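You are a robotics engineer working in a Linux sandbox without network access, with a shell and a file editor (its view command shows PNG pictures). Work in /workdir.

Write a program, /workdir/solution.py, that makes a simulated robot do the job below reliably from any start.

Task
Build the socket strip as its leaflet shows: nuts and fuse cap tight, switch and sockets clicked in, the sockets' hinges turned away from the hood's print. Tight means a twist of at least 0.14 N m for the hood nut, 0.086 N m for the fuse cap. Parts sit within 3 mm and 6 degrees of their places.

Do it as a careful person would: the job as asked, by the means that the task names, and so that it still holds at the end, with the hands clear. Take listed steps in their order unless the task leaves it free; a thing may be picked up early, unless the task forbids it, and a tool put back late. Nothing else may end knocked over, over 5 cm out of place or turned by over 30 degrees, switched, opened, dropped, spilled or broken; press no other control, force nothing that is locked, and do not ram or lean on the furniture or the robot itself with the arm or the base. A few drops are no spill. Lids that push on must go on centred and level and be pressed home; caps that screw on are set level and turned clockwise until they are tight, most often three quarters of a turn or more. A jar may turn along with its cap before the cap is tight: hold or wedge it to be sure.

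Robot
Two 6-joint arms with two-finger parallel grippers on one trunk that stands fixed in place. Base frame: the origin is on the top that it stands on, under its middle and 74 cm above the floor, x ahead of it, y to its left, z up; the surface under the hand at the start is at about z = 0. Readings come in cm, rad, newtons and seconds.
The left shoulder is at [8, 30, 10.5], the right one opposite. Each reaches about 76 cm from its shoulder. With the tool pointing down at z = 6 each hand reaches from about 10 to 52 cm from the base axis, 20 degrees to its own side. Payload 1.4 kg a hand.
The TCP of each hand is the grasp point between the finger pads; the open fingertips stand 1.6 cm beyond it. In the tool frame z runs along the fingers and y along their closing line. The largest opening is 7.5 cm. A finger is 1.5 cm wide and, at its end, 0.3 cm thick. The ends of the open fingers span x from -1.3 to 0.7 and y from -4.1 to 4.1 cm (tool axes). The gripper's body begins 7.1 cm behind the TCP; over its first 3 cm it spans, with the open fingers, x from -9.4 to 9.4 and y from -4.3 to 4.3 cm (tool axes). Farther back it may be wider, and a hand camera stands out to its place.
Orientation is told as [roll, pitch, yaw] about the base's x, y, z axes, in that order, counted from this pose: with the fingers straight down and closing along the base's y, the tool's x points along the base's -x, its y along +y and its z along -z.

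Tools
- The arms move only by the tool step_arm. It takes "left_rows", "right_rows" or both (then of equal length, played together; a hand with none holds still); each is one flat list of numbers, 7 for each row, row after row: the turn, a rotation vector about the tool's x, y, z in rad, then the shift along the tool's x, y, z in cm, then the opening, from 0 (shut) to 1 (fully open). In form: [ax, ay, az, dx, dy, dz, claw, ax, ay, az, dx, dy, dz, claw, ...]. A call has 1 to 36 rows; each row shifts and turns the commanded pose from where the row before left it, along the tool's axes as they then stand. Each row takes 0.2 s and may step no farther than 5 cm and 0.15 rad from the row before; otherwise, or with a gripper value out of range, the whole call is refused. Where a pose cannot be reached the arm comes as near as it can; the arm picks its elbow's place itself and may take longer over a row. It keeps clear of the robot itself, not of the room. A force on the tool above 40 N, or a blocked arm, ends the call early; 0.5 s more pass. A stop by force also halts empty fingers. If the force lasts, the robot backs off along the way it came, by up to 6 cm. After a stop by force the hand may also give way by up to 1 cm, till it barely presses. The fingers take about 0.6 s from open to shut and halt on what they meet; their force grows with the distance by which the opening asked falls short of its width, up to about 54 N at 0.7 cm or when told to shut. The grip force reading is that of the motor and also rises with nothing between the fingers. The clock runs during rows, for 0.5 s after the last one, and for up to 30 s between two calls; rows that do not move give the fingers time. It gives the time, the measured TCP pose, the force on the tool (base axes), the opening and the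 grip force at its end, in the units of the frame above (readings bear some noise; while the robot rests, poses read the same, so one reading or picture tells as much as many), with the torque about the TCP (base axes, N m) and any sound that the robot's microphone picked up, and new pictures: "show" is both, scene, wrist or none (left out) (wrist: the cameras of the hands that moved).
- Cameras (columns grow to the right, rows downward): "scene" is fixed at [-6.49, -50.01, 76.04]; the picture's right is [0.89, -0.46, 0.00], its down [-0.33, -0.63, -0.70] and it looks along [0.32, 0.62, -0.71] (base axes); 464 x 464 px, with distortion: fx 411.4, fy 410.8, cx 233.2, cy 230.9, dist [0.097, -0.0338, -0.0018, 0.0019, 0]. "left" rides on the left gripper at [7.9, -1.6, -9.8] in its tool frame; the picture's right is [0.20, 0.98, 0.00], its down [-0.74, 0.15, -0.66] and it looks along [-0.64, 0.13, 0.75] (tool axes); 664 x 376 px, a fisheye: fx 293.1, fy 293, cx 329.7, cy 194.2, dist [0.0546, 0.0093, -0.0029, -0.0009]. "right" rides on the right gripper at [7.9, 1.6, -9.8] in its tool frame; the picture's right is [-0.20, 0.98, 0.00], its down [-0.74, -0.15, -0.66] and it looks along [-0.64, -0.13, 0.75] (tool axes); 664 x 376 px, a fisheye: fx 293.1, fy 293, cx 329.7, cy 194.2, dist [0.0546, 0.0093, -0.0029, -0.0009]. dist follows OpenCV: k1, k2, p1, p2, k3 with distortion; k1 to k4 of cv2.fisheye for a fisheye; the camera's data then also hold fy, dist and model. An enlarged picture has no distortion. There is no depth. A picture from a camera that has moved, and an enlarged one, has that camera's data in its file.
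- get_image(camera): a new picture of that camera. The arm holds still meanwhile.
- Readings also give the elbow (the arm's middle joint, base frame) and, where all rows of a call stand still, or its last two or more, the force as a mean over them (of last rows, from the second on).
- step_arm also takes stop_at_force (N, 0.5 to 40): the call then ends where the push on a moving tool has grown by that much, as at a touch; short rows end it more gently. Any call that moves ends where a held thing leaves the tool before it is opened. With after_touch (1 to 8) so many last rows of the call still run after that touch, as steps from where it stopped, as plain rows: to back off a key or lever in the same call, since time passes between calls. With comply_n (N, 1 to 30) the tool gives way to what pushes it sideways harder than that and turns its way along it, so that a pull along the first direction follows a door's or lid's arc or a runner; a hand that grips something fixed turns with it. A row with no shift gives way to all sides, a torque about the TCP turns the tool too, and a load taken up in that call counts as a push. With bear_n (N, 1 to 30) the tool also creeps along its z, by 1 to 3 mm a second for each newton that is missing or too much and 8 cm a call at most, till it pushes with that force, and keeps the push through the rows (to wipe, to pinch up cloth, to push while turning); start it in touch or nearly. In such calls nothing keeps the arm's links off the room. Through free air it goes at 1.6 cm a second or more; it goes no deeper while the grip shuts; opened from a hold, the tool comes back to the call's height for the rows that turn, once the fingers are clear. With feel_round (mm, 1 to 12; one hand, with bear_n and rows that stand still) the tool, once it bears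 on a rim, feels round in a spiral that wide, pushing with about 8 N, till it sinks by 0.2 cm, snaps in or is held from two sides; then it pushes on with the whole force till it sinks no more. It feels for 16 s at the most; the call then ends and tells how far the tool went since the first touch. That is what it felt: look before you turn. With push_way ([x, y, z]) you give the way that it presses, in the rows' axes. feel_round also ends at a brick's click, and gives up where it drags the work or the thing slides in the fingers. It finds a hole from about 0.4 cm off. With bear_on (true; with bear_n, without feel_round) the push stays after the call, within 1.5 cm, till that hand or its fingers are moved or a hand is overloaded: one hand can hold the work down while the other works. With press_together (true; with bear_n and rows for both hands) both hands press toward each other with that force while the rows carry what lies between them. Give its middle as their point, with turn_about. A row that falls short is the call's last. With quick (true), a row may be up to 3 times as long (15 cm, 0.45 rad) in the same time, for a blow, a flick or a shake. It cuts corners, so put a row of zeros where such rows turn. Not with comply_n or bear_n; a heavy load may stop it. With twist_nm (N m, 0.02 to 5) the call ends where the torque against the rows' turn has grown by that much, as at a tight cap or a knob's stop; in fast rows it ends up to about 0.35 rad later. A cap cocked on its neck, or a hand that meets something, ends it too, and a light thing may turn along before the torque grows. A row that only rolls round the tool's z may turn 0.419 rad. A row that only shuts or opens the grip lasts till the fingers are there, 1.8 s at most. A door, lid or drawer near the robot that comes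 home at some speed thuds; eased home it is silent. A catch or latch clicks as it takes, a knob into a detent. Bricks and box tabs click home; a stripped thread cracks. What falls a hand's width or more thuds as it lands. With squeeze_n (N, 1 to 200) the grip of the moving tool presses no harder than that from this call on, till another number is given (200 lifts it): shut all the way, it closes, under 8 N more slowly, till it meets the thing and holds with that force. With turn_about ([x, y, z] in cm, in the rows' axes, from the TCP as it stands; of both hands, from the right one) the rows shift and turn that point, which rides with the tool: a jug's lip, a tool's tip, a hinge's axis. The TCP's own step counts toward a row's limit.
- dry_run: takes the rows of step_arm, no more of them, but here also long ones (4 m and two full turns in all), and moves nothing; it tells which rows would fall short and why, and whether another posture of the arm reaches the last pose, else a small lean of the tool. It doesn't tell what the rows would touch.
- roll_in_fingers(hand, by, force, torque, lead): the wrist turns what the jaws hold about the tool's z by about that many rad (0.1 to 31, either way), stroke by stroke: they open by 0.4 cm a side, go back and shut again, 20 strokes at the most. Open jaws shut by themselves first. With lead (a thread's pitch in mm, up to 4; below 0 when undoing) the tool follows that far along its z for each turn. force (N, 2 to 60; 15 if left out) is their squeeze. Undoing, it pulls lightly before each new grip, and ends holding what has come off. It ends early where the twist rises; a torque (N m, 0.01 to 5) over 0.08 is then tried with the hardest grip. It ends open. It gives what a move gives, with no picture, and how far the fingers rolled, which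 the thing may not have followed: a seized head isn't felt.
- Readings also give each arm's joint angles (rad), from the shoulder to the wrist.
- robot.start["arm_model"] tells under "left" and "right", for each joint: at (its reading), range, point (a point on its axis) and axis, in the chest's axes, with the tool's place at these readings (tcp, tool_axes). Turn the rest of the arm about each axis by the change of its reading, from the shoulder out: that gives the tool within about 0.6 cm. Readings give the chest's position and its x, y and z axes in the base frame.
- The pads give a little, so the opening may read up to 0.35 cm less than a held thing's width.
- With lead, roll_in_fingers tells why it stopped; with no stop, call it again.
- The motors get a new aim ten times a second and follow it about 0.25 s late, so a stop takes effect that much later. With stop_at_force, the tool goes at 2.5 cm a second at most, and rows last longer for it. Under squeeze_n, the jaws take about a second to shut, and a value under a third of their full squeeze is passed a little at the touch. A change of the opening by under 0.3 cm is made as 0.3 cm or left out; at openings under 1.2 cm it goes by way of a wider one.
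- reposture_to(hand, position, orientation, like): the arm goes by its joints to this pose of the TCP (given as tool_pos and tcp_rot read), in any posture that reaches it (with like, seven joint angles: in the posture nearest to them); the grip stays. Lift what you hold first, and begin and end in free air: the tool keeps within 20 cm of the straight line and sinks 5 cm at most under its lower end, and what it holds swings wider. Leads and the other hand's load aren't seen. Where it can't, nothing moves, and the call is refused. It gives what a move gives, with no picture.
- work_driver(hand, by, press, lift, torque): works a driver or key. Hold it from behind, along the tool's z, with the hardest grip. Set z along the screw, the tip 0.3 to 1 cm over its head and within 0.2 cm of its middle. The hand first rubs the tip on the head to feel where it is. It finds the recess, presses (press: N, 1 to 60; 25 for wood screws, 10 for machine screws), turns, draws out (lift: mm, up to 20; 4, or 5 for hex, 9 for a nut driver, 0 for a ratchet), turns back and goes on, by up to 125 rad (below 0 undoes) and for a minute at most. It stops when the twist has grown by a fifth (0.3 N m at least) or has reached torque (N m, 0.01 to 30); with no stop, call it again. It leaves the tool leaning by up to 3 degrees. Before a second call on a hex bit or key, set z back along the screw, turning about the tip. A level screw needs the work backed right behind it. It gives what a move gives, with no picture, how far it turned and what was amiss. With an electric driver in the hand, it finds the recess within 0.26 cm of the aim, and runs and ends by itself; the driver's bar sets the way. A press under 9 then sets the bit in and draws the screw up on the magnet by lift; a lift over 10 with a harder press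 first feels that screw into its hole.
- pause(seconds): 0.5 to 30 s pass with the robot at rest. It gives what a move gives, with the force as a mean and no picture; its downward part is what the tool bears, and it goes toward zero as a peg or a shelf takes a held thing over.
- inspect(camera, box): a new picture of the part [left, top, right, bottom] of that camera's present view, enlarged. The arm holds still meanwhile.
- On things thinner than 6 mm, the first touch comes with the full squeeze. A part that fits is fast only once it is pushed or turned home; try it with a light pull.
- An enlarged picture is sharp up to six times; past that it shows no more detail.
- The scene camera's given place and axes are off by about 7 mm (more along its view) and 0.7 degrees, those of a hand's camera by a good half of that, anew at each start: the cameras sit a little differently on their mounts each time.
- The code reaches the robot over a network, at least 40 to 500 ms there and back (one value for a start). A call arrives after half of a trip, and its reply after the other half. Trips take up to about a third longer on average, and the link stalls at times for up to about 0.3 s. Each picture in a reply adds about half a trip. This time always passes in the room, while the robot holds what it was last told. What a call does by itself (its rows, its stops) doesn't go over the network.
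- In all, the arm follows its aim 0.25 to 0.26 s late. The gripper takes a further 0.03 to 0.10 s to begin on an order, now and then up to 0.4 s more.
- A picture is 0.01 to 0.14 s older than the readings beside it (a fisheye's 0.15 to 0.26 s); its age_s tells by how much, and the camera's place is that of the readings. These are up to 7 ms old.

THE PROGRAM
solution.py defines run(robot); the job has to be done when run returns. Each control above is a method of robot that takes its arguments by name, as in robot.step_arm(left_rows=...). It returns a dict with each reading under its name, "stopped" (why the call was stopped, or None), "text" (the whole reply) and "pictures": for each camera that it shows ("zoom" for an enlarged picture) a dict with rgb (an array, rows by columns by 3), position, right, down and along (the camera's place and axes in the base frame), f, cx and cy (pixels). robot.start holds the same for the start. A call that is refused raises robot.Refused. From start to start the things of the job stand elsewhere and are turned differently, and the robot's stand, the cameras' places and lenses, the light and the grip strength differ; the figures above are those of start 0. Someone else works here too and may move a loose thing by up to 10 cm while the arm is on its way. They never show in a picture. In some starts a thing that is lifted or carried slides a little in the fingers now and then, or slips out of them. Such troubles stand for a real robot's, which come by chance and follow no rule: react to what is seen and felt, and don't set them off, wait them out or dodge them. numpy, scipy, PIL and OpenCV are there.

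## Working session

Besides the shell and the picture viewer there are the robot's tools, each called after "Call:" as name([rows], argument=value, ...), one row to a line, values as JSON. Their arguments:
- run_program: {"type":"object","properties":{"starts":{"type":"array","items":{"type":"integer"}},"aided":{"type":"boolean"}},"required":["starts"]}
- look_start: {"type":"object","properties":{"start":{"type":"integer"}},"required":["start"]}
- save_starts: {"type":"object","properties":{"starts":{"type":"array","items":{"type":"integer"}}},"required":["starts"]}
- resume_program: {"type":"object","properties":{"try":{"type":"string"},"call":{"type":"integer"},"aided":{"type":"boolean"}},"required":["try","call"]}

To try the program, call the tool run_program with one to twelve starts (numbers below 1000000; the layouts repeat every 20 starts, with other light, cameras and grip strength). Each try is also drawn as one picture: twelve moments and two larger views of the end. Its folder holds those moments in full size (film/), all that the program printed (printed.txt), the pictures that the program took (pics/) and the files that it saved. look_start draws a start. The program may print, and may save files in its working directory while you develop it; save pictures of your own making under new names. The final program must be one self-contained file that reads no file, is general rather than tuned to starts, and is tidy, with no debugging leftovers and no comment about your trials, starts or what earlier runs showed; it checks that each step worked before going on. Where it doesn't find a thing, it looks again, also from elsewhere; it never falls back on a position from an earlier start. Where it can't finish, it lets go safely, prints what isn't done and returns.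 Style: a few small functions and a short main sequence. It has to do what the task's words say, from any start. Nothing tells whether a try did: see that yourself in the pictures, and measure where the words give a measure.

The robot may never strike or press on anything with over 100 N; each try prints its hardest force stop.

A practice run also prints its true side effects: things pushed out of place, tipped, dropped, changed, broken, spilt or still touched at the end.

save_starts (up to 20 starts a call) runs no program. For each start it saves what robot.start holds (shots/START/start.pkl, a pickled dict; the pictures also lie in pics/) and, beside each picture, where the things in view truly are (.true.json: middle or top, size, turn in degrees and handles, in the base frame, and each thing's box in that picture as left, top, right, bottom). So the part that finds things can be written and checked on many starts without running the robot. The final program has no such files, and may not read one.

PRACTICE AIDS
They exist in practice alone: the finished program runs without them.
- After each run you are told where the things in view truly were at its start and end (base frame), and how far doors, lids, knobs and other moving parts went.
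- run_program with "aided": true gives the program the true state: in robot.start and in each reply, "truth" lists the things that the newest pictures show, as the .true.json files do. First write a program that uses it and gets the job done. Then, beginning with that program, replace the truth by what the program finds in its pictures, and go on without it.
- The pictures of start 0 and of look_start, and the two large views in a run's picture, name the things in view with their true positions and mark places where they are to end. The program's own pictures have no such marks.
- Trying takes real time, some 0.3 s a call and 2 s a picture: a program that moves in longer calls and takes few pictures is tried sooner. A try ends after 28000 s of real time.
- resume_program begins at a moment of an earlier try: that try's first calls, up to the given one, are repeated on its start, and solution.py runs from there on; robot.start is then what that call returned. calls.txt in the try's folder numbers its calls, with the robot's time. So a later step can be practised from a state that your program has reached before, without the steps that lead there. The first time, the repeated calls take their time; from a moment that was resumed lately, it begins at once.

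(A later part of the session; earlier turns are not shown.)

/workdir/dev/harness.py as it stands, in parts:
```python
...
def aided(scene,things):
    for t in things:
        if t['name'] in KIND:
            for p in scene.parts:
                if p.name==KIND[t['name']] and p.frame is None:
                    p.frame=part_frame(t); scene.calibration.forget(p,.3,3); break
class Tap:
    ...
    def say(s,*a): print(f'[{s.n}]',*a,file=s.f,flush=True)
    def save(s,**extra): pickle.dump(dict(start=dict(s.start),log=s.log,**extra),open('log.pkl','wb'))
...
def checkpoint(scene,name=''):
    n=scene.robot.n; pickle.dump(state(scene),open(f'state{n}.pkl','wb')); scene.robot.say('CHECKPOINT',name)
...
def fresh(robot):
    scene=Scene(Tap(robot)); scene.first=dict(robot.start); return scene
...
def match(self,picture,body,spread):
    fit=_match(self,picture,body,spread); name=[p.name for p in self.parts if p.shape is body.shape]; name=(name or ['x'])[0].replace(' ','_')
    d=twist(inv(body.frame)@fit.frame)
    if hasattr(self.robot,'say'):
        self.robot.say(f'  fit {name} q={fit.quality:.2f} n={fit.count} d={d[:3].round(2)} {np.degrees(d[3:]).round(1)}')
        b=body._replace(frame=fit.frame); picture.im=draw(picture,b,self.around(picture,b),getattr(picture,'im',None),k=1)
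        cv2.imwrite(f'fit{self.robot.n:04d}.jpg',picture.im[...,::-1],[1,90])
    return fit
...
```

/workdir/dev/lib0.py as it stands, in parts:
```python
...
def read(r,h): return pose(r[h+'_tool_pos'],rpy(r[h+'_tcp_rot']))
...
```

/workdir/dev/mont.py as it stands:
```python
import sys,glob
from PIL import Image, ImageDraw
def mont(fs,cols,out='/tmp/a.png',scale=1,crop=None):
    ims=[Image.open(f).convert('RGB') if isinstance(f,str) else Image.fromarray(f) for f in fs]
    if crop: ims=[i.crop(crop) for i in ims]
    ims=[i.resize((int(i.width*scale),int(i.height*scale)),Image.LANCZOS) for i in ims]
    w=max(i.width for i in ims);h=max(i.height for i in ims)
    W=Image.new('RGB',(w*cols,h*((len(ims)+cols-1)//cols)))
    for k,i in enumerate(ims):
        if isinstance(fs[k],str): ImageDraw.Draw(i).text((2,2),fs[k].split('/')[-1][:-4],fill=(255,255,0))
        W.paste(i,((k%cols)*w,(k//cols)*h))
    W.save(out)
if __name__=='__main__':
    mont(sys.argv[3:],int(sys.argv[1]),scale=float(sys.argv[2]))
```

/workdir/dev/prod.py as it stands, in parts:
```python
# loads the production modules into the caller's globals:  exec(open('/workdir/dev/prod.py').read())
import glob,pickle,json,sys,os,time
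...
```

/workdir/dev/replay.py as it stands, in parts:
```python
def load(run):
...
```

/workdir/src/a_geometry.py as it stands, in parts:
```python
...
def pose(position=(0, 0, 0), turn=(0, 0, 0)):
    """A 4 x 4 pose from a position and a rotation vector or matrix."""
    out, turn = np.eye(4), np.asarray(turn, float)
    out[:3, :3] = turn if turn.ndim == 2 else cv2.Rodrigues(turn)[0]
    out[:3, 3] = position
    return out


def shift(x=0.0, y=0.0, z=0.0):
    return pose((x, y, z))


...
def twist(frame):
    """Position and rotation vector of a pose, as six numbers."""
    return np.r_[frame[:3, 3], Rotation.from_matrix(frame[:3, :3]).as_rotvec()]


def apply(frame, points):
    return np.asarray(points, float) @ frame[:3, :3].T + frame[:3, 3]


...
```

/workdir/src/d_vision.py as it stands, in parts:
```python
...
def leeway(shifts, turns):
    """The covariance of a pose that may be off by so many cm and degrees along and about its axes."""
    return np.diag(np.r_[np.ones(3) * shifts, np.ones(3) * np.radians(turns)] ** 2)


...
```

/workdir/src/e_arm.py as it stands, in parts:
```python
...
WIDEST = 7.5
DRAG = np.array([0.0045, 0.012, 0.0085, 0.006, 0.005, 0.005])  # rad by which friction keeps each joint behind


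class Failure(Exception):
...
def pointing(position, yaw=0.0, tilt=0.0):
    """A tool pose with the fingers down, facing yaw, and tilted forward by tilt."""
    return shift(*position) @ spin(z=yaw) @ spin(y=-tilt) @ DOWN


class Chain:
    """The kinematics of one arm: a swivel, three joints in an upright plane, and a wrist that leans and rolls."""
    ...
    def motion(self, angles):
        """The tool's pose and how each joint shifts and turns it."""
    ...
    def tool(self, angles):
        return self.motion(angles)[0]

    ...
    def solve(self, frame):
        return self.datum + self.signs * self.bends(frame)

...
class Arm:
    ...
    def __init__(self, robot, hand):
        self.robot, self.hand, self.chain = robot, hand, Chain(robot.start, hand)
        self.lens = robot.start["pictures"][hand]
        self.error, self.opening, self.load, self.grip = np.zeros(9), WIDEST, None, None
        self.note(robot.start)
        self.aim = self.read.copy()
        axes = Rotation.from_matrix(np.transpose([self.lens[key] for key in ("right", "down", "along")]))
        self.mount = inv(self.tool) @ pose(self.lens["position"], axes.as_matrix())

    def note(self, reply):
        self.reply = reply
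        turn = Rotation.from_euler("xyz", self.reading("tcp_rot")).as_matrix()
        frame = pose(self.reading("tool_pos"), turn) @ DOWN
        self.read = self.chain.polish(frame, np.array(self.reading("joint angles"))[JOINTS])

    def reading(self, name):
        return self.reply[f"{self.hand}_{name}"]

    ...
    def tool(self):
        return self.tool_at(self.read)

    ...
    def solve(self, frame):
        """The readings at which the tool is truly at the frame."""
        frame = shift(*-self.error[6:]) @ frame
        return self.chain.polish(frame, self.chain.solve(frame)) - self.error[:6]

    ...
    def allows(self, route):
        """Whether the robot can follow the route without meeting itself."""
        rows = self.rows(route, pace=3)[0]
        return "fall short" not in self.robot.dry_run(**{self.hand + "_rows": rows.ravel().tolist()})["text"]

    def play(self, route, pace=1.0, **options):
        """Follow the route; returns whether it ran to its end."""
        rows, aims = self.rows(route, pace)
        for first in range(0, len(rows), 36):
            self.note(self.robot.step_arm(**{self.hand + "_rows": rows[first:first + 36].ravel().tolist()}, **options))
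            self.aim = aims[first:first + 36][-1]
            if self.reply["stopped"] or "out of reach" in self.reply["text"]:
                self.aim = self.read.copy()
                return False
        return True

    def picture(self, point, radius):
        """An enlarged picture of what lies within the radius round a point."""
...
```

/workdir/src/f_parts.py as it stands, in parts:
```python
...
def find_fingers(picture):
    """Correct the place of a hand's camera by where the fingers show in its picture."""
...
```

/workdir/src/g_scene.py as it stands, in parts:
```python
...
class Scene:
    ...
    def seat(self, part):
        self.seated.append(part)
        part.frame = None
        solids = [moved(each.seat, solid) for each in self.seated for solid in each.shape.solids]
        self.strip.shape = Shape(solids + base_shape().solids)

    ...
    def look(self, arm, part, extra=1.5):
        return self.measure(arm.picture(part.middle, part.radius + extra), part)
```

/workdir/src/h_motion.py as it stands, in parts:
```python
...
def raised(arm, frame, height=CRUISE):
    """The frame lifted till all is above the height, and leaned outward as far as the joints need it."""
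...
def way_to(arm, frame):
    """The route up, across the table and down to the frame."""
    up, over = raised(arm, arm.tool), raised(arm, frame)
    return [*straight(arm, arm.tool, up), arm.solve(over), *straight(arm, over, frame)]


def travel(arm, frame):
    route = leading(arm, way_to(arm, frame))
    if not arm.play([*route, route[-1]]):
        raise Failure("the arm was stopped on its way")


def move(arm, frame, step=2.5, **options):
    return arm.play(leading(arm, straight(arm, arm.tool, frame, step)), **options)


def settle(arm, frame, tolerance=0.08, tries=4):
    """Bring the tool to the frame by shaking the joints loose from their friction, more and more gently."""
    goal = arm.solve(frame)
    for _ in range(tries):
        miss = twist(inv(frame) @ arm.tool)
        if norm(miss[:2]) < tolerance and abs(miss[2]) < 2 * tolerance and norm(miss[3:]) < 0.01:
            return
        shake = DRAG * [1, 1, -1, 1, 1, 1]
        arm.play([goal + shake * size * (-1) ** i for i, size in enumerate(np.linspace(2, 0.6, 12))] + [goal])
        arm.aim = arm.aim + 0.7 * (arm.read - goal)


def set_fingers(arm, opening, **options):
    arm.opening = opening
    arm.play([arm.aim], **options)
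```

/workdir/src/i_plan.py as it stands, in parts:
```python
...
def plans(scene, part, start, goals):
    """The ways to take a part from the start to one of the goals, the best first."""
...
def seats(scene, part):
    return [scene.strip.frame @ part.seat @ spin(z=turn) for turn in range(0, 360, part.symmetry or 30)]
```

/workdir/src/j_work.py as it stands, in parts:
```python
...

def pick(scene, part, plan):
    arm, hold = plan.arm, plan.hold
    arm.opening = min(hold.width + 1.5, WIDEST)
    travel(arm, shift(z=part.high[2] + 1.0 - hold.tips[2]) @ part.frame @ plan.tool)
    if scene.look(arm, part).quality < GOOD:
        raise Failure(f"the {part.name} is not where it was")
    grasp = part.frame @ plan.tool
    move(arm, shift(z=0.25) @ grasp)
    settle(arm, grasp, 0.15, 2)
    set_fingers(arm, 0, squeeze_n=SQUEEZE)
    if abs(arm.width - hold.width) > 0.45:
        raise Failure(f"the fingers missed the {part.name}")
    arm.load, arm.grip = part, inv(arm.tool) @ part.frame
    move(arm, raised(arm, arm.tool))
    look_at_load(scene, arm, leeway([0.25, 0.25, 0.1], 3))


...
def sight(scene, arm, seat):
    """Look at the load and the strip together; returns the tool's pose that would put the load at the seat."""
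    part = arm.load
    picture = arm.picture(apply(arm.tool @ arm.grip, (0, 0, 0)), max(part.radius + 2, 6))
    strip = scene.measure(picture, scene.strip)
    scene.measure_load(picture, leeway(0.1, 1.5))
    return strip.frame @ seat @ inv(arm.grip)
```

```bash
cd /workdir
python3 - <<'EOF'
p='/workdir/src/e_arm.py'; s=open(p).read()
s=s.replace('''rad by which friction keeps each joint behind
''','''rad by which friction keeps each joint behind
STIFFNESS = np.array([80, 80, 80, 10, 10, 10]) * 100  # N cm per rad
''')
s=s.replace('''    def play(self, route''','''    def reset_aim(self):
        """Tell the arm to stay where it is, so that its aim is known again."""
        turn = self.reading("tcp_rot")
        self.aim = self.read
        self.note(self.robot.reposture_to(hand=self.hand, position=self.reading("tool_pos"), orientation=turn))

    def play(self, route''')
s=s.replace('''                self.aim = self.read.copy()
                return False''','''                self.reset_aim()
                return False''')
open(p,'w').write(s)
p='/workdir/src/h_motion.py'; s=open(p).read()
a=s.index('def settle'); b=s.index('def set_fingers')
s=s[:a]+'''def shaking(route, first, last):
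    """The route with a shake on it that frees the joints from friction; its size goes from first to last."""
    sizes = np.linspace(first, last, len(route)) * (-1) ** np.arange(len(route))
    return list(np.array(route) + sizes[:, None] * DRAG * [1, 1, -1, 1, 1, 1])


def settle(arm, frame, tolerance=0.08, tries=4):
    """Bring the tool right to the frame."""
    goal = aim = arm.solve(frame)
    for _ in range(tries):
        miss = twist(inv(frame) @ arm.tool)
        if norm(miss[:2]) < tolerance and abs(miss[2]) < 2 * tolerance and norm(miss[3:]) < 0.01:
            return
        arm.play([*shaking([aim] * 12, 2, 0.6), aim])
        aim = aim + 0.4 * (goal - arm.read)


def pushing(arm, frame, point, wrench):
    """The aim with which the tool, held up at the frame, puts a force and torque (N, N cm) on a point."""
    angles = arm.solve(frame)
    rates = arm.chain.motion(angles + arm.error[:6])[1]
    force, torque = np.split(np.asarray(wrench, float), 2)
    return angles + rates.T @ np.r_[force, torque + np.cross(point - frame[:3, 3], force)] / STIFFNESS


'''+s[b:]
open(p,'w').write(s)
p='/workdir/src/j_work.py'; s=open(p).read()
s=s.replace('''def pick(''','''def choose(options, part):
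    """The first plan whose grip the robot can get to without meeting itself."""
    for plan in options[:12]:
        if plan.arm.allows(way_to(plan.arm, part.frame @ plan.tool)):
            return plan


def pick(''')
open(p,'w').write(s)
EOF
cat >> dev/harness.py <<'EOF'
def quick_start(robot):
    scene=fresh(robot); aided(scene,robot.start['truth']); T=scene.robot; L,R=scene.arms
    L.reset_aim(); travel(L,raised(L,pointing([25,25,15],0)))
    T.say('fingers',find_fingers(L.picture(apply(L.tool,[0,0,0]),5.6)))
    for yaw,dx in ((-20,0),(-80,6)):
        travel(L,raised(L,pointing(apply(scene.strip.frame,[-dx,0,13]),yaw))); scene.look(L,scene.strip)
    return scene
def fetch(scene,part):
    plan=choose([p for p in plans(scene,part,part.frame,seats(scene,part)) if p.arm.hand=='left'],part); arm=plan.arm; seat=inv(scene.strip.frame)@plan.goal
    scene.robot.say('PLAN',part.name,plan.cost,arm.hand,plan.hold); pick(scene,part,plan); return arm,seat
def report(scene,arm,seat,tag):
    g=sight(scene,arm,seat); e=twist(inv(g@arm.grip)@arm.tool@arm.grip); e[3:]=np.degrees(e[3:]); scene.robot.say(tag,e[:3].round(2),e[3:].round(1)); return g,e
EOF
cat > solution.py <<'EOF'
exec(open('/workdir/dev/prod.py').read()); exec(open('/workdir/dev/harness.py').read())
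def run(robot):
    scene=quick_start(robot); T=scene.robot
    try:
        part=scene.kit[0]; arm,seat=fetch(scene,part); E=.58
        travel(arm,shift(z=2)@scene.strip.frame@seat@inv(arm.grip)); checkpoint(scene,'over')
        for trial in range(15):
            S=trial%3
            goal=sight(scene,arm,seat); settle(arm,shift(z=E+.35)@goal,.1,2)
            goal,e0=report(scene,arm,seat,'hover'); P=apply(goal@arm.grip,[0,0,0]); ax=(goal@arm.grip)[:3,:3]
            if S==0:
                route=[arm.solve(shift(z=z)@goal) for z in np.linspace(E+.35,0,26)]+[pushing(arm,goal,P,[0,0,-3,0,0,0])]*6
                arm.play(shaking(route,1.5,1.2)+[route[-1]])
            if S==1:
                route=[arm.solve(shift(z=z)@goal) for z in np.linspace(E+.35,E-.1,6)]
                arm.play(shaking(route,1.5,1)+[pushing(arm,shift(z=E)@goal,P,[0,0,-6,0,0,0])]*2)
                T.say('z',(arm.tool[2,3]-goal[2,3]).round(2))
                k=np.arange(32); A=np.linspace(1.5,4,32)
                arm.play([pushing(arm,shift(z=E/2)@goal,P,np.r_[ax@[a*np.sin(i*.45),a*np.cos(i*np.pi/2),-6],0,0,4*a*np.sin(i*np.pi/2.3)]) for i,a in zip(k,A)]+[pushing(arm,goal,P,[0,0,-3,0,0,0])]*2)
            if S==2:
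                settle(arm,shift(z=E+.2)@goal,.05,3)
                arm.play([pushing(arm,goal,P,[0,0,-4,0,0,0])]*3)
            dz=arm.tool[2,3]-goal[2,3]; b0=scene.strip.frame
            g,e=report(scene,arm,seat,'after'); 
            print(S,e0[[0,1,5]].round(2),'dz %.2f'%dz,e[:3].round(2),e[3:].round(1),'base',(scene.strip.frame-b0)[:2,3].round(1),file=open('res.txt','a'))
            move(arm,shift(z=2)@g)
    except Failure as e: print('FAIL',e)
    finally: T.save()
EOF
```

```text
(no output)
```

Call:
run_program(starts=[0,6,8], aided=true)

```text
start 0: the program ran to its end; ended at 323 s after 136 calls; force stops 0; side effects: st brown is still touched; picture: runs/016_start0/film.png
truly, at the start (base frame, cm): strip base middle [31.3, 8.7, 2.9], turned -88.0 degrees; brown bus bar middle [21.2, 31.3, 0.7], turned 8.0 degrees; green bus bar middle [26.9, 41.9, 0.7], turned 155.0 degrees; blue bus bar middle [12.4, -0.3, 0.7], turned -77.0 degrees; terminal block middle [38.3, 40.4, 0.8], turned 26.0 degrees; strip gland middle [19.3, -2.5, 1.2], turned -101.0 degrees; strip hood middle [40.9, 8.1, 1.9], turned -93.0 degrees; cartridge fuse middle [34.1, 32.5, 2.0], turned -70.0 degrees; hood nut middle [15.8, -17.5, 0.6], turned 98.0 degrees; hood nut middle [18.2, 16.7, 0.6], turned -29.0 degrees; snap-in socket middle [21.5, -16.2, 1.8], turned 88.0 degrees; snap-in socket middle [31.3, -14.9, 1.8], turned 122.0 degrees; snap-in socket middle [39.4, -18.5, 1.8], turned -104.0 degrees; rocker switch middle [40.7, 29.2, 1.4], turned -117.0 degrees; fuse cap middle [19.3, -8.6, 0.8], turned -79.0 degrees; rail nut middle [40.3, -30.5, 0.9], turned -90.0 degrees
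truly, at the end (base frame, cm): strip base middle [30.8, 8.5, 2.9], turned -84.0 degrees; brown bus bar middle [29.2, 5.6, 2.7], turned -83.0 degrees; green bus bar middle [26.9, 41.9, 0.7], turned 155.0 degrees; blue bus bar middle [12.4, -0.3, 0.7], turned -77.0 degrees; terminal block middle [38.3, 40.4, 0.8], turned 26.0 degrees; strip gland middle [19.3, -2.5, 1.2], turned -101.0 degrees; strip hood middle [40.9, 8.1, 1.9], turned -93.0 degrees; cartridge fuse middle [34.1, 32.5, 2.0], turned -70.0 degrees; hood nut middle [15.8, -17.5, 0.6], turned 98.0 degrees; hood nut middle [18.2, 16.7, 0.6], turned -29.0 degrees; snap-in socket middle [21.5, -16.2, 1.8], turned 88.0 degrees; snap-in socket middle [31.3, -14.9, 1.8], turned 122.0 degrees; snap-in socket middle [39.4, -18.5, 1.8], turned -104.0 degrees; rocker switch middle [40.7, 29.2, 1.4], turned -117.0 degrees; fuse cap middle [19.3, -8.6, 0.8], turned -79.0 degrees; rail nut middle [40.3, -30.5, 0.9], turned -90.0 degrees

start 6: the program ran to its end; ended at 322 s after 135 calls; force stops 0; side effects: st brown is still touched; picture: runs/016_start6/film.png
truly, at the start (base frame, cm): strip base middle [31.9, 11.2, 2.9], turned -87.0 degrees; brown bus bar middle [28.0, 37.7, 0.7], turned -1.0 degrees; green bus bar middle [39.0, 40.6, 0.7], turned 88.0 degrees; blue bus bar middle [29.3, 32.2, 0.7], turned 14.0 degrees; terminal block middle [15.5, 35.4, 0.8], turned -38.0 degrees; strip gland middle [21.9, 5.5, 1.2], turned -63.0 degrees; strip hood middle [44.0, 9.6, 1.9], turned -87.0 degrees; cartridge fuse middle [52.5, 27.8, 2.0], turned -108.0 degrees; hood nut middle [19.7, 11.4, 0.6], turned -116.0 degrees; hood nut middle [15.7, 7.1, 0.6], turned -82.0 degrees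; snap-in socket middle [23.2, -12.1, 1.8], turned 94.0 degrees; snap-in socket middle [14.9, -15.2, 1.8], turned 106.0 degrees; snap-in socket middle [39.4, -12.9, 1.8], turned 83.0 degrees; rocker switch middle [21.2, 24.5, 1.4], turned -131.0 degrees; fuse cap middle [21.0, -3.8, 0.8], turned 26.0 degrees; rail nut middle [40.3, -30.5, 0.9], turned -90.0 degrees
truly, at the end (base frame, cm): strip base middle [29.7, 11.9, 2.9], turned -85.0 degrees; brown bus bar middle [28.4, 7.7, 2.9], turned -85.0 degrees; green bus bar middle [39.0, 40.6, 0.7], turned 88.0 degrees; blue bus bar middle [29.3, 32.2, 0.7], turned 14.0 degrees; terminal block middle [15.5, 35.4, 0.8], turned -38.0 degrees; strip gland middle [21.9, 5.5, 1.2], turned -63.0 degrees; strip hood middle [44.0, 9.6, 1.9], turned -87.0 degrees; cartridge fuse middle [52.5, 27.8, 2.0], turned -108.0 degrees; hood nut middle [19.7, 11.4, 0.6], turned -116.0 degrees; hood nut middle [15.7, 7.1, 0.6], turned -82.0 degrees; snap-in socket middle [23.2, -12.1, 1.8], turned 94.0 degrees; snap-in socket middle [14.9, -15.2, 1.8], turned 106.0 degrees; snap-in socket middle [39.4, -12.9, 1.8], turned 83.0 degrees; rocker switch middle [21.2, 24.5, 1.4], turned -131.0 degrees; fuse cap middle [21.0, -3.8, 0.8], turned 26.0 degrees; rail nut middle [40.3, -30.5, 0.9], turned -90.0 degrees

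start 8: the program ran to its end; ended at 288 s after 138 calls; force stops 0; side effects: st brown is still touched; picture: runs/016_start8/film.png
truly, at the start (base frame, cm): strip base middle [32.8, 29.9, 2.9], turned -90.0 degrees; brown bus bar middle [31.9, 55.6, 0.7], turned 8.0 degrees; green bus bar middle [28.8, 59.5, 0.7], turned 0.0 degrees; blue bus bar middle [23.1, 50.9, 0.7], turned -5.0 degrees; terminal block middle [13.6, 41.9, 0.8], turned 116.0 degrees; strip gland middle [15.5, 26.2, 1.2], turned 17.0 degrees; strip hood middle [47.6, 30.7, 1.9], turned -90.0 degrees; cartridge fuse middle [44.1, 53.2, 2.0], turned -88.0 degrees; hood nut middle [17.5, -0.6, 0.6], turned -118.0 degrees; hood nut middle [45.6, 4.2, 0.6], turned 142.0 degrees; snap-in socket middle [12.7, 8.0, 1.8], turned -140.0 degrees; snap-in socket middle [37.7, 7.0, 1.8], turned -174.0 degrees; snap-in socket middle [21.9, 14.8, 1.8], turned 84.0 degrees; rocker switch middle [37.6, 63.5, 1.4], turned -108.0 degrees; fuse cap middle [17.7, 32.1, 0.8], turned 5.0 degrees; breaker box cover middle [45.2, -34.0, 3.8], turned -90.0 degrees
truly, at the end (base frame, cm): strip base middle [29.1, 31.2, 2.9], turned -89.0 degrees; brown bus bar middle [29.9, 26.2, 3.0], turned -89.0 degrees; green bus bar middle [28.8, 59.5, 0.7], turned 0.0 degrees; blue bus bar middle [23.1, 50.9, 0.7], turned -5.0 degrees; terminal block middle [13.6, 41.9, 0.8], turned 116.0 degrees; strip gland middle [15.5, 26.2, 1.2], turned 17.0 degrees; strip hood middle [47.6, 30.7, 1.9], turned -90.0 degrees; cartridge fuse middle [44.1, 53.2, 2.0], turned -88.0 degrees; hood nut middle [17.5, -0.6, 0.6], turned -118.0 degrees; hood nut middle [45.6, 4.2, 0.6], turned 142.0 degrees;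 snap-in socket middle [12.7, 8.0, 1.8], turned -140.0 degrees; snap-in socket middle [37.7, 7.0, 1.8], turned -174.0 degrees; snap-in socket middle [21.9, 14.8, 1.8], turned 84.0 degrees; rocker switch middle [37.6, 63.5, 1.4], turned -108.0 degrees; fuse cap middle [17.7, 32.1, 0.8], turned 5.0 degrees; breaker box cover middle [45.2, -34.0, 3.8], turned -90.0 degrees
```

```bash
cd /workdir; for s in 0 6 8; do echo == $s; sort -s -k1,1 runs/016_start$s/res.txt; done
```

```text
== 0
0 [-0.23 -0.83 -0.26] dz 1.35 [-0.17 -0.48  1.33] [ 0.2 -0.5 -0.7] base [-0.1 -0.1]
0 [-0.09  0.06 -0.02] dz 0.49 [-0.12 -0.17  0.58] [-4.   1.1 -0.4] base [0. 0.]
0 [ 0.02 -0.06 -0.52] dz 0.53 [-0.35  0.13  0.47] [ 4.6 -0.2 -0.5] base [-0.  0.]
0 [-0.15 -0.15 -0.07] dz 0.15 [-0.23 -0.08  0.33] [-3.1  1.7 -0.1] base [0. 0.]
0 [ 0.07  0.   -0.09] dz 0.70 [0.06 0.17 0.7 ] [ 1.9 -1.7 -0.2] base [-0.  0.]
1 [ 0.1  -0.03  0.19] dz 0.45 [1.67 0.07 0.45] [ 0.1 -3.4 -0.2] base [-0. -0.]
1 [-0.02 -0.28 -0.2 ] dz 0.32 [-0.19 -0.07  0.46] [-3.5  1.5  0. ] base [-0. -0.]
1 [-0.12  0.13  0.18] dz 0.37 [0.19 0.08 0.31] [ 0.8  1.3 -0.4] base [-0.  0.]
1 [ 0.03  0.02 -0.06] dz 0.33 [-0.14 -0.08  0.42] [-5.3  1.2 -0.4] base [-0. -0.]
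1 [ 0.03 -0.07 -0.05] dz 0.35 [-0.4  -0.13  0.6 ] [-2.9  0.6 -0.2] base [-0.  0.]
2 [-0.11  0.09  0.29] dz 0.78 [0.27 0.12 0.86] [ 4.7 -0.9 -0. ] base [ 0. -0.]
2 [ 0.12 -0.17 -0.35] dz 0.41 [-0.04 -0.09  0.54] [-2.6  1.4  0.1] base [ 0. -0.]
2 [-0.04  0.17  0.37] dz 0.23 [0.19 0.14 0.26] [ 1.5  1.8 -0.2] base [-0.  0.]
2 [-0.19 -0.04 -0.67] dz 0.42 [ 0.33 -0.08  0.47] [-0.8  0.3 -0.6] base [-0.  0.]
2 [-0.01 -0.19 -0.39] dz 0.60 [ 0.21 -0.    0.5 ] [ 2.1  0.2 -0.2] base [-0. -0.]
== 6
0 [ 0.15 -0.   -0.28] dz -0.05 [0.01 0.01 0.04] [ 0.4 -0.8 -0. ] base [0. 0.]
0 [-0.12 -0.04  0.1 ] dz 0.17 [-0.26  0.01  0.27] [ 0.3  1.2 -0.1] base [ 0. -0.]
0 [ 0.07  0.01 -0.38] dz 0.20 [0.06 0.08 0.27] [ 0.7 -2.6  0.3] base [ 0. -0.]
0 [-0.07 -0.01 -0.14] dz 0.45 [0.05 0.13 0.45] [ 0.4 -0.9 -0.2] base [ 0. -0.]
0 [-0.08  0.26  0.14] dz 0.42 [-0.07  0.36  0.5 ] [ 0.8 -0.7 -0.3] base [ 0. -0.]
1 [-0.13 -0.1   0.04] dz -0.07 [0.06 0.02 0.05] [-0.9 -0.   0.1] base [-0.  0.]
1 [-0.03 -0.02 -0.14] dz -0.12 [ 0.06  0.01 -0.  ] [-1.  -0.2 -0. ] base [-0. -0.]
1 [-0.06 -0.02 -0.25] dz -0.08 [0.05 0.01 0.04] [-0.4  0.1 -0.1] base [-0.  0.]
1 [-0.08  0.08 -0.07] dz 0.11 [-0.63  0.05  0.28] [-0.3  2.  -0.2] base [-0.  0.]
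1 [-0.13  0.13 -0.  ] dz 0.18 [-0.98  0.02  0.24] [ 1.9  2.2 -0.2] base [-0.  0.]
2 [ 0.04  0.02 -0.24] dz 0.25 [-0.    0.    0.28] [0.2 1.  0.1] base [-0.  0.]
2 [ 0.09 -0.01 -0.09] dz -0.08 [ 0.09  0.05 -0.09] [ 0.6 -0.8 -0. ] base [ 0. -0.]
2 [ 0.02  0.09 -0.3 ] dz 0.47 [0.19 0.18 0.52] [ 0.4 -1.  -0.1] base [ 0. -0.]
2 [-0.17  0.2   0.05] dz 0.47 [0.18 0.2  0.48] [ 1.1 -0.6 -0.2] base [ 0. -0.]
2 [-0.19  0.14  0.04] dz 0.52 [-0.1   0.26  0.5 ] [ 1.  -0.9  0. ] base [ 0. -0.]
== 8
0 [ 0.02  0.01 -0.24] dz 0.28 [-0.06  0.02  0.4 ] [ 0.3  0.6 -0.1] base [-0.  0.]
0 [ 0.06 -0.03 -0.12] dz 0.59 [-0.01 -0.15  0.6 ] [ 0.2 -0.6 -0.1] base [-0. -0.]
0 [ 0.05  0.12 -0.17] dz 0.43 [-0.1  -0.13  0.58] [-0.1 -0.3 -0.1] base [-0.  0.]
0 [-0.11  0.04 -0.66] dz -0.02 [ 0.02 -0.07  0.03] [-2.4 -0.7 -0.4] base [0. 0.]
0 [-0.04 -0.02  0.11] dz 0.35 [-0.01 -0.02  0.23] [-0.1 -2.2 -0.4] base [0. 0.]
1 [-0.07  0.02  0.28] dz 0.28 [-0.13  0.03  0.4 ] [-0.9  0.9 -0. ] base [-0.1  0. ]
1 [ 0.04 -0.06 -0.06] dz 0.55 [ 0.06 -0.34  0.61] [-0.4 -0.5  0.2] base [-0. -0.]
1 [-0.01  0.17 -0.08] dz 0.17 [-0.51 -1.06  0.14] [-2.3  1.2  0.9] base [0. 0.]
1 [-0.12  0.04 -0.41] dz -0.07 [ 0.37 -1.09  0.15] [-2.3 -0.9 -0.3] base [0. 0.]
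1 [-0.11 -0.03 -0.11] dz 0.40 [-0.36 -0.6   0.26] [-1.3 -2.5  1.7] base [0. 0.]
2 [ 0.01  0.09 -0.14] dz 0.52 [-0.04 -0.07  0.64] [ 0.2 -1.1  0.2] base [-0. -0.]
2 [ 0.08 -0.   -0.12] dz 0.52 [-0.02 -0.06  0.57] [ 0.4 -0.5  0.1] base [-0.  0.]
2 [-0.14 -0.73 -1.45] dz 0.04 [ 0.29 -0.06  0.04] [-2.6 -0.8 -0.5] base [0. 0.]
2 [-0.09 -0.01  0.45] dz 0.23 [ 0.24 -0.04  0.37] [ 0.  -2.7 -0.9] base [0. 0.]
2 [-0.07  0.34 -0.46] dz 0.42 [ 0.08 -0.03  0.4 ] [-0.2 -0.7  0.1] base [0. 0.]
```

```bash
cd /workdir; cat > solution.py <<'EOF'
exec(open('/workdir/dev/prod.py').read()); exec(open('/workdir/dev/harness.py').read())
def run(robot):
    scene=quick_start(robot); T=scene.robot; L=scene.arms[0]; out=[]; rng=np.random.default_rng(1)
    try:
        L.opening=.6; G=scene.strip.frame@pointing([4.2,0,4.5],0); travel(L,G); q=L.solve(G)
        def shot(tag,aims):
            p=L.picture(apply(L.tool,[0,0,1.5]),8); f=scene.match(p,scene.strip.body,leeway(.3,1)); out.append((tag,L.read,aims,inv(p.tool)@f.frame,f.quality))
        for i in range(14):
            r=[*shaking([q]*12,2,.6),q]; L.play(r); shot('dither',r)
        for i in range(10):
            r=[*shaking([q]*30,1.9,.9),q]; L.play(r); shot('long',r)
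        for i in range(16):
            s=rng.choice([-1,1],6); r=[q-s*.03]*2+[q+s*(DRAG-.03*k/4) for k in (3,2,1,0)]; L.play(r); shot('approach',r)
        # slow ramps, joint by joint, readings only
        ramps=[]
        for sgn in (1,-1,1,-1):
            for k in range(14):
                r=[L.aim+sgn*DRAG*.35*[1,1,-1,1,1,1]]; L.play(r); ramps.append((L.aim,L.read))
        # pulses of one row
        pulses=[]
        for A in (1.5,2,2.5,3,3.5,4,5):
            for sgn in (1,1,-1,-1):
                r0=L.read; L.play([r0+sgn*A*DRAG*[1,1,-1,1,1,1],r0]); pulses.append((A*sgn,r0,L.read))
    except Failure as e: print('FAIL',e)
    finally: pickle.dump(dict(out=out,ramps=ramps,pulses=pulses,q=q,start=scene.first,error=L.error),open('res.pkl','wb'))
EOF
cat > /tmp/t3.py <<'EOF'
exec(open('/workdir/dev/prod.py').read())
np.set_printoptions(precision=1)
for run in sys.argv[1:]:
    D=pickle.load(open(f'runs/{run}/res.pkl','rb')); c=Chain(D['start'],'left'); q=D['q']; e=D['error'][:6]; J=c.motion(q+e)[1]; T0=c.tool(q+e)
    O=D['out']; B=[c.tool(o[1]+e)@o[3] for o in O]; B0=B[0]
    hid=np.array([twist(inv(T0)@B0@inv(b)@T0) for b in B]); hid-=hid.mean(0)
    hq=np.linalg.solve(J,np.c_[hid[:,:3]@T0[:3,:3].T,hid[:,3:]@T0[:3,:3].T].T).T
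    for tag in ('dither','long','approach'):
        I=[i for i,o in enumerate(O) if o[0]==tag]; dq=np.array([O[i][1]-q for i in I]); dx=np.array([twist(inv(T0)@c.tool(O[i][1]+e)) for i in I])
        print(tag,'read mrad',dq.mean(0)*1e3,dq.std(0)*1e3,'mm',dx[:,:3].std(0)*10,'hidden mm',hid[I,:3].std(0)*10,'mrad',hq[I].std(0)*1e3,'total mm',(dx+hid[I])[:,:3].std(0)*10)
    S=np.array([np.sign(o[2][-1]-q) for o in O if o[0]=='approach']); print('hidden vs dir',(hq[-16:]*S).mean(0)*1e3,'read vs dir',(np.array([o[1]-q for o in O[-16:]])*S).mean(0)*1e3)
    print('J1 hidden',hq[:,0]*1e3)
    R=np.array(D['ramps'])
    for j in range(6): print(j,'lag',' '.join('%d'%x for x in ((R[:,0,j]-R[:,1,j])*1e3).round()))
    for j in range(6): print(j,'pulse',' '.join('%d'%round(1e3*(b-a)[j]) for A,a,b in D['pulses']))
EOF
```

```text
(no output)
```

Call:
run_program(starts=[6,8], aided=true)

```text
start 6: the program ran to its end; ended at 299 s after 172 calls; force stops 0; side effects: none; picture: runs/017_start6/film.png
truly, at the start (base frame, cm): strip base middle [31.9, 11.2, 2.9], turned -87.0 degrees; brown bus bar middle [28.0, 37.7, 0.7], turned -1.0 degrees; green bus bar middle [39.0, 40.6, 0.7], turned 88.0 degrees; blue bus bar middle [29.3, 32.2, 0.7], turned 14.0 degrees; terminal block middle [15.5, 35.4, 0.8], turned -38.0 degrees; strip gland middle [21.9, 5.5, 1.2], turned -63.0 degrees; strip hood middle [44.0, 9.6, 1.9], turned -87.0 degrees; cartridge fuse middle [52.5, 27.8, 2.0], turned -108.0 degrees; hood nut middle [19.7, 11.4, 0.6], turned -116.0 degrees; hood nut middle [15.7, 7.1, 0.6], turned -82.0 degrees; snap-in socket middle [23.2, -12.1, 1.8], turned 94.0 degrees; snap-in socket middle [14.9, -15.2, 1.8], turned 106.0 degrees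; snap-in socket middle [39.4, -12.9, 1.8], turned 83.0 degrees; rocker switch middle [21.2, 24.5, 1.4], turned -131.0 degrees; fuse cap middle [21.0, -3.8, 0.8], turned 26.0 degrees; rail nut middle [40.3, -30.5, 0.9], turned -90.0 degrees
truly, at the end (base frame, cm): strip base middle [31.4, 11.3, 2.9], turned -88.0 degrees; brown bus bar middle [28.0, 37.7, 0.7], turned -1.0 degrees; green bus bar middle [39.0, 40.6, 0.7], turned 88.0 degrees; blue bus bar middle [29.3, 32.2, 0.7], turned 14.0 degrees; terminal block middle [15.5, 35.4, 0.8], turned -38.0 degrees; strip gland middle [21.9, 5.5, 1.2], turned -63.0 degrees; strip hood middle [44.0, 9.6, 1.9], turned -87.0 degrees; cartridge fuse middle [52.5, 27.8, 2.0], turned -108.0 degrees; hood nut middle [19.7, 11.4, 0.6], turned -116.0 degrees; hood nut middle [15.7, 7.1, 0.6], turned -82.0 degrees; snap-in socket middle [23.2, -12.1, 1.8], turned 94.0 degrees; snap-in socket middle [14.9, -15.2, 1.8], turned 106.0 degrees; snap-in socket middle [39.4, -12.9, 1.8], turned 83.0 degrees; rocker switch middle [21.2, 24.5, 1.4], turned -131.0 degrees; fuse cap middle [21.0, -3.8, 0.8], turned 26.0 degrees; rail nut middle [40.3, -30.5, 0.9], turned -90.0 degrees

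start 8: the program ran to its end; ended at 245 s after 172 calls; force stops 0; side effects: none; picture: runs/017_start8/film.png
truly, at the start (base frame, cm): strip base middle [32.8, 29.9, 2.9], turned -90.0 degrees; brown bus bar middle [31.9, 55.6, 0.7], turned 8.0 degrees; green bus bar middle [28.8, 59.5, 0.7], turned 0.0 degrees; blue bus bar middle [23.1, 50.9, 0.7], turned -5.0 degrees; terminal block middle [13.6, 41.9, 0.8], turned 116.0 degrees; strip gland middle [15.5, 26.2, 1.2], turned 17.0 degrees; strip hood middle [47.6, 30.7, 1.9], turned -90.0 degrees; cartridge fuse middle [44.1, 53.2, 2.0], turned -88.0 degrees; hood nut middle [17.5, -0.6, 0.6], turned -118.0 degrees; hood nut middle [45.6, 4.2, 0.6], turned 142.0 degrees; snap-in socket middle [12.7, 8.0, 1.8], turned -140.0 degrees; snap-in socket middle [37.7, 7.0, 1.8], turned -174.0 degrees; snap-in socket middle [21.9, 14.8, 1.8], turned 84.0 degrees; rocker switch middle [37.6, 63.5, 1.4], turned -108.0 degrees; fuse cap middle [17.7, 32.1, 0.8], turned 5.0 degrees; breaker box cover middle [45.2, -34.0, 3.8], turned -90.0 degrees
truly, at the end (base frame, cm): strip base middle [32.8, 29.9, 2.9], turned -90.0 degrees; brown bus bar middle [31.9, 55.6, 0.7], turned 8.0 degrees; green bus bar middle [28.8, 59.5, 0.7], turned 0.0 degrees; blue bus bar middle [23.1, 50.9, 0.7], turned -5.0 degrees; terminal block middle [13.6, 41.9, 0.8], turned 116.0 degrees; strip gland middle [15.5, 26.2, 1.2], turned 17.0 degrees; strip hood middle [47.6, 30.7, 1.9], turned -90.0 degrees; cartridge fuse middle [44.1, 53.2, 2.0], turned -88.0 degrees; hood nut middle [17.5, -0.6, 0.6], turned -118.0 degrees; hood nut middle [45.6, 4.2, 0.6], turned 142.0 degrees; snap-in socket middle [12.7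, 8.0, 1.8], turned -140.0 degrees; snap-in socket middle [37.7, 7.0, 1.8], turned -174.0 degrees; snap-in socket middle [21.9, 14.8, 1.8], turned 84.0 degrees; rocker switch middle [37.6, 63.5, 1.4], turned -108.0 degrees; fuse cap middle [17.7, 32.1, 0.8], turned 5.0 degrees; breaker box cover middle [45.2, -34.0, 3.8], turned -90.0 degrees
```

```bash
cd /workdir; python3 /tmp/t3.py 017_start6 017_start8
```

```text
dither read mrad [-2.   1.8  4.  -3.2 -2.6  0.9] [0.9 1.4 2.5 2.5 1.7 1.1] mm [0.3 0.4 0.4] hidden mm [0.3 0.3 0.1] mrad [1.  0.6 1.1 1.1 0.6 0.6] total mm [0.3 0.5 0.4]
long read mrad [-2.6 -2.7 11.8 -5.9 -6.2 -0.3] [1.1 2.  4.1 1.4 0.8 1.2] mm [0.7 0.5 0.3] hidden mm [0.3 0.2 0.1] mrad [1.3 0.8 1.1 1.3 1.1 0.7] total mm [0.7 0.4 0.3]
approach read mrad [-4.3 -5.8 15.8 -6.  -7.6 -2. ] [2.1 3.6 3.8 2.8 3.9 1.9] mm [0.7 0.5 0.6] hidden mm [0.7 0.8 0.2] mrad [2.8 1.4 1.9 1.7 1.6 1.2] total mm [1.2 1.  0.7]
hidden vs dir [-2.5 -0.5 -0.2 -0.9 -1.1 -0.4] read vs dir [ 0.3 -0.8 -0.1  0.6 -2.5  0.4]
J1 hidden [-1.4 -1.  -0.8 -0.5 -0.5  1.  -2.   0.9  0.5  1.3 -0.7  1.  -0.1  1.3  0.1  1.   1.   0.6 -1.6 -0.9 -1.  -2.5  1.4 -1.2  1.  -3.5  1.9  3.  -2.8  1.9 -3.6  2.9 -3.5 -2.   3.   3.6 -1.4  3.4  3.1
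 -2.6]
0 lag 6 8 9 7 8 10 11 7 7 8 9 6 8 9 7 6 5 3 4 1 1 1 0 -1 -3 -4 -5 1 3 1 3 4 4 4 6 7 9 9 10 4 6 7 5 3 5 3 2 0 1 -1 -3 -4 -5 -5 -7 -3
1 lag 16 16 20 15 18 21 21 13 20 23 14 14 17 21 17 13 8 3 1 -5 -8 -12 -7 -9 -6 -9 -12 -4 1 3 7 12 12 18 15 17 18 19 19 16 20 18 12 8 5 1 -4 -8 -7 -10 -10 -11 -15 -7 -12 -5
2 lag -12 -15 -17 -18 -20 -23 -25 -18 -24 -25 -19 -19 -20 -22 -19 -16 -12 -9 -8 -4 -2 1 -6 -2 -6 -4 -1 -6 -12 -12 -15 -19 -16 -22 -20 -22 -21 -23 -26 -23 -26 -25 -20 -17 -15 -12 -9 -6 -7 -3 -1 0 2 -6 -3 -5
3 lag 6 9 11 7 9 10 13 8 14 15 6 6 7 9 6 4 3 -1 3 0 -1 -4 3 -2 3 1 -3 2 6 4 6 9 5 10 10 11 10 11 14 13 15 15 10 7 7 5 4 2 8 3 0 -2 -3 2 0 3
4 lag 13 15 17 13 15 17 19 14 15 17 19 14 15 17 15 14 13 10 7 7 6 7 5 3 1 -1 -2 3 5 5 6 8 9 10 10 12 15 15 17 12 14 15 13 12 11 9 6 4 6 4 2 1 -1 -2 -4 1
5 lag 2 4 5 4 5 5 8 1 2 3 5 2 3 5 3 1 -2 -4 -2 -3 -5 -5 -5 -5 -9 -10 -12 -6 -3 -2 0 1 2 4 5 6 8 8 7 1 3 4 2 2 0 -2 -4 -6 0 -3 -5 -6 -5 -5 -7 -2
0 pulse 1 0 0 1 -2 -2 -2 -1 0 0 -1 -3 -1 0 -3 -4 1 -2 -5 -4 1 1 -6 -4 -1 3 -9 -4
1 pulse 1 0 -2 -2 -1 0 -4 -8 4 1 -13 -10 8 1 -16 -10 1 1 -13 -15 4 4 -16 -16 8 4 -21 -17
2 pulse 0 1 9 12 3 2 16 20 5 7 20 16 0 -1 19 16 -2 -1 15 19 -3 -4 20 19 -8 -4 25 21
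3 pulse 0 0 -4 -6 -2 -1 -8 -11 -1 -4 -9 -6 -3 1 -10 -13 -1 1 -9 -14 0 3 -11 -14 5 4 -11 -14
4 pulse -2 -1 -5 -4 -4 -2 -6 -5 -3 -2 -4 -9 0 0 -9 -4 1 1 -7 -8 4 2 -10 -8 2 6 -11 -11
5 pulse 0 0 -4 1 2 1 -3 -3 0 5 -4 -4 2 4 -6 -6 2 1 -2 -5 3 1 -10 -8 -1 3 -8 -4
dither read mrad [-0.9  1.8  0.2  1.6  0.1 -2.2] [1.2 1.3 1.7 1.2 1.  1.5] mm [0.3 0.4 0.3] hidden mm [0.2 0.2 0.1] mrad [1.  1.8 1.9 1.9 0.7 0.8] total mm [0.2 0.4 0.3]
long read mrad [-2.1  5.1 -5.1  5.9  0.7 -1.1] [0.7 1.9 2.3 1.3 1.  1.1] mm [0.2 0.4 0.2] hidden mm [0.1 0.2 0.1] mrad [0.9 2.4 2.6 2.4 1.1 1.1] total mm [0.2 0.3 0.2]
approach read mrad [-1.1  8.6 -8.4  7.1  1.   1.9] [2.1 3.  2.7 3.3 2.5 3.6] mm [0.6 0.6 0.8] hidden mm [1.2 0.3 0.5] mrad [3.7 4.8 5.3 5.7 3.  2.1] total mm [1.3 0.6 0.5]
hidden vs dir [-3.2 -0.1  1.5 -2.2 -2.1 -1.2] read vs dir [ 0.4  1.9  0.5 -2.1 -1.9 -1.8]
J1 hidden [ 0.8 -0.8 -1.1 -2.1  0.1  0.1 -1.8 -0.8 -0.2 -0.9  1.9 -0.  -0.7 -1.6  1.2 -1.7 -1.3  0.5 -0.4 -1.  -0.6 -0.2  0.9  0.2  4.9 -5.6  4.6  2.1 -7.2  5.1 -2.1  1.   0.1 -2.4  1.1  0.6  3.2  4.4  3.2
 -3.8]
0 lag 8 9 10 11 4 6 3 5 7 7 9 8 6 8 6 4 3 2 2 1 0 1 -1 0 -2 -4 -5 0 2 4 1 4 4 5 6 7 6 6 7 5 7 9 7 4 3 1 0 1 0 -2 -1 -1 -2 -3 -5 -6
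1 lag 2 6 2 6 4 8 5 7 0 3 8 12 5 9 5 1 -4 -8 -12 -16 -20 -15 -19 -13 -17 -21 -19 -20 -15 -11 -8 -4 -1 2 4 4 7 12 -1 3 7 12 7 3 -1 -5 -11 -12 -16 -20 -15 -20 -19 -23 -20 -24
2 lag 10 6 4 1 0 -3 -5 -7 2 -1 -4 -7 -3 -6 -3 0 4 7 10 12 15 16 19 14 17 20 17 19 15 12 11 8 5 3 -1 -2 -4 -9 4 0 -3 -6 -2 1 3 7 11 12 15 18 13 16 18 20 18 20
3 lag 1 4 0 2 1 3 3 5 -6 -1 0 2 -1 2 0 -2 -5 -7 -7 -9 -11 -11 -14 -13 -15 -17 -15 -16 -14 -9 -10 -8 -5 -5 -1 -3 -2 3 -7 -1 0 2 0 -2 -4 -5 -9 -9 -12 -14 -12 -14 -14 -16 -13 -15
4 lag 9 10 10 12 7 9 4 6 8 6 8 10 6 7 6 4 2 0 -1 -3 -5 -4 -5 -6 -9 -11 -11 -7 -5 -2 -1 0 2 3 5 6 4 5 6 6 8 9 8 6 4 2 1 0 -2 -3 -2 -4 -5 -7 -8 -10
5 lag 11 8 11 13 8 10 2 4 6 6 8 8 10 12 10 8 4 2 0 -1 -4 -3 -5 -5 -8 -10 -11 -9 -7 -5 -5 -2 -1 0 3 4 5 6 5 6 8 10 8 5 4 2 0 0 -2 -4 -4 -5 -8 -9 -12 -13
0 pulse 2 0 -1 2 -3 1 1 0 -1 2 -4 1 -1 1 -2 -2 2 0 -1 -5 3 3 -6 -2 3 2 -5 -3
1 pulse 5 7 1 -1 13 12 1 0 18 8 -2 0 21 14 -3 0 21 21 -5 -5 24 22 -5 -4 24 24 -5 -5
2 pulse -2 -2 0 1 -8 -9 0 0 -14 -6 0 -1 -15 -9 -1 -1 -17 -16 5 2 -17 -17 2 3 -20 -18 3 3
3 pulse 7 3 2 0 3 6 0 0 11 3 0 3 8 5 0 0 6 7 -1 -3 8 10 1 -1 9 12 -2 -1
4 pulse 1 0 1 0 -1 1 0 0 2 4 -3 0 1 6 -1 -3 3 3 -1 -5 8 5 -5 -2 7 6 -1 -6
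5 pulse 2 0 1 0 2 1 1 1 5 3 -2 -1 2 6 0 5 5 2 -1 -3 7 8 -9 -3 7 3 4 -5
```

```bash
cd /workdir; cat > /tmp/t3.py <<'EOF'
exec(open('/workdir/dev/prod.py').read())
np.set_printoptions(precision=1)
for run in ('017_start6','017_start8'):
    D=pickle.load(open(f'runs/{run}/res.pkl','rb')); c=Chain(D['start'],'left'); q=D['q']; O=D['out'][:24]; T0=c.tool(q)
    dx=np.array([twist(inv(T0)@c.tool(o[1])) for o in O])*[10,10,10,1e3,1e3,1e3]
    print(run); print(dx.T)
    for name,f in dict(r3=lambda s:pose(s[:3].round(3),s[3:].round(3)),r4=lambda s:pose(s[:3].round(4),s[3:].round(4)),r24=lambda s:pose(s[:3].round(2),s[3:].round(4)),
        after=lambda s:pose(turn=s[3:])@pose(s[:3]), mid=lambda s:pose(turn=s[3:]/2)@pose(s[:3],s[3:]/2)).items():
        C=T0.copy(); prev=T0; E=[]
        for o in O:
            for a in o[2]:
                F=c.tool(a); C=C@f(twist(inv(prev)@F)); prev=F
            E.append(twist(inv(T0)@C)*[10,10,10,1e3,1e3,1e3])
        print(name,E[13],E[23])
EOF
python3 /tmp/t3.py
```

```text
017_start6
[[ 0.6  1.1  0.7  0.5  0.9  0.6 -0.3  0.6  0.7  0.5  0.4  0.5  0.4  0.6  0.5  0.6  0.6  0.8  1.   1.2  1.4  1.8  2.5  2.3]
 [ 1.  -0.2 -0.2 -0.2 -0.2  0.4 -0.1 -0.1 -0.5  0.3 -0.7 -0.5 -0.7 -0.5 -1.1 -0.5 -0.7 -0.9 -1.4 -1.5 -1.5 -2.3 -1.7 -1.8]
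 [ 2.3  1.6  0.8  1.1  1.3  1.2  1.3  2.   1.8  1.9  1.8  1.9  1.8  1.8  1.8  1.9  1.7  1.7  1.9  1.9  2.4  2.5  2.   2.5]
 [ 1.3  3.3  3.3  3.2  4.2  3.3  3.2  3.3  4.3  3.4  4.3  6.3  4.3  4.3  6.3  6.3  6.3  6.3  6.2  6.2  6.2  7.3  9.3  7.3]
 [ 0.2  1.2  1.2  1.3  4.3 -0.9  0.3  0.2  1.2 -0.1 -0.8 -2.8 -2.8 -2.9 -2.8 -2.8 -3.9 -3.8 -1.7 -1.7 -1.7  0.2 -1.8 -1.8]
 [-2.8 -2.9 -2.9 -0.9 -1.1 -4.7 -0.8 -2.8 -2.9 -6.8 -2.7 -2.6 -2.6 -4.6 -2.6 -2.6 -4.5 -2.5 -1.6 -1.7 -0.7 -2.8 -2.6 -2.6]]
r3 [  0.4  -0.    0.2 -14.  -14.  -13.9] [  0.4  -0.1  -0.1 -14.  -13.9  -3.8]
r4 [-0.   0.  -0.   0.   0.  -1.4] [-0.  -0.   0.   0.   1.  -1.3]
r24 [ 0.1 -0.3  0.6  0.   0.  -1.4] [ 1.9 -1.2  1.5  0.   1.  -1.3]
after [22.2 -5.1 10.   0.  -0.   0. ] [ 66.7 -15.2  30.1   0.    0.    0. ]
mid [11.1 -2.5  5.   0.  -0.   0. ] [33.3 -7.6 15.   0.  -0.   0. ]
017_start8
[[ 1.4  0.5  0.4  0.1  0.4  0.4  0.2  0.2  0.4  0.1  0.8  0.6  0.7  0.4  1.2  0.7  0.8  0.9  0.7  0.5  0.3  0.8  0.5  0.3]
 [-1.  -0.5 -0.8 -0.7 -0.3 -0.7 -0.6 -0.3  0.2  0.1 -0.4  0.  -0.1 -0.2 -0.4 -0.  -0.  -0.4  0.5 -0.1  0.1  0.2  0.6  0.9]
 [ 1.   0.7  0.6  0.5  0.7  0.6  0.2  0.4 -0.2  0.5  0.6  0.4  0.1  0.1  0.1  0.3  0.2  0.2  0.1  0.1 -0.  -0.1 -0.3 -0. ]
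 [ 6.8  2.8  2.8  4.8  4.9  2.9  0.9  2.8  0.9  2.9  4.9  2.9  2.9  2.9  4.9  4.9  5.9  4.9  4.9  5.9  4.9  6.9  4.9  4.9]
 [ 3.2  3.2  1.2  3.2  1.2 -0.8  1.3 -0.8  1.3  1.2  1.3  1.3  1.3  1.3  1.3  3.3  3.3  1.3  3.3  3.3  1.3  5.3  3.3  3.3]
 [ 2.5  3.5  2.5  3.5  1.5  1.5  0.5  2.5  0.5  1.5  0.5 -1.5  0.5 -1.5 -1.5 -1.5 -1.5 -1.5 -1.5  0.5  0.5  0.6 -3.5  0.5]]
r3 [  0.   -0.2  -0.   -0.    0.  -14. ] [  0.1  -0.3   0.   19.9  -0.1 -14.1]
r4 [-0.  -0.  -0.   1.4 -0.   0. ] [-0.  -0.  -0.   0.4 -1.   0.1]
r24 [ 0.4  0.2 -0.5  1.4 -0.   0. ] [-0.1  1.3 -0.8  0.4 -1.   0.1]
after [ 7.5 -6.   9.3  0.   0.   0. ] [ 22.6 -18.2  28.    0.   -0.    0. ]
mid [ 3.8 -3.   4.6  0.  -0.   0. ] [11.3 -9.1 14.   0.  -0.   0. ]
```

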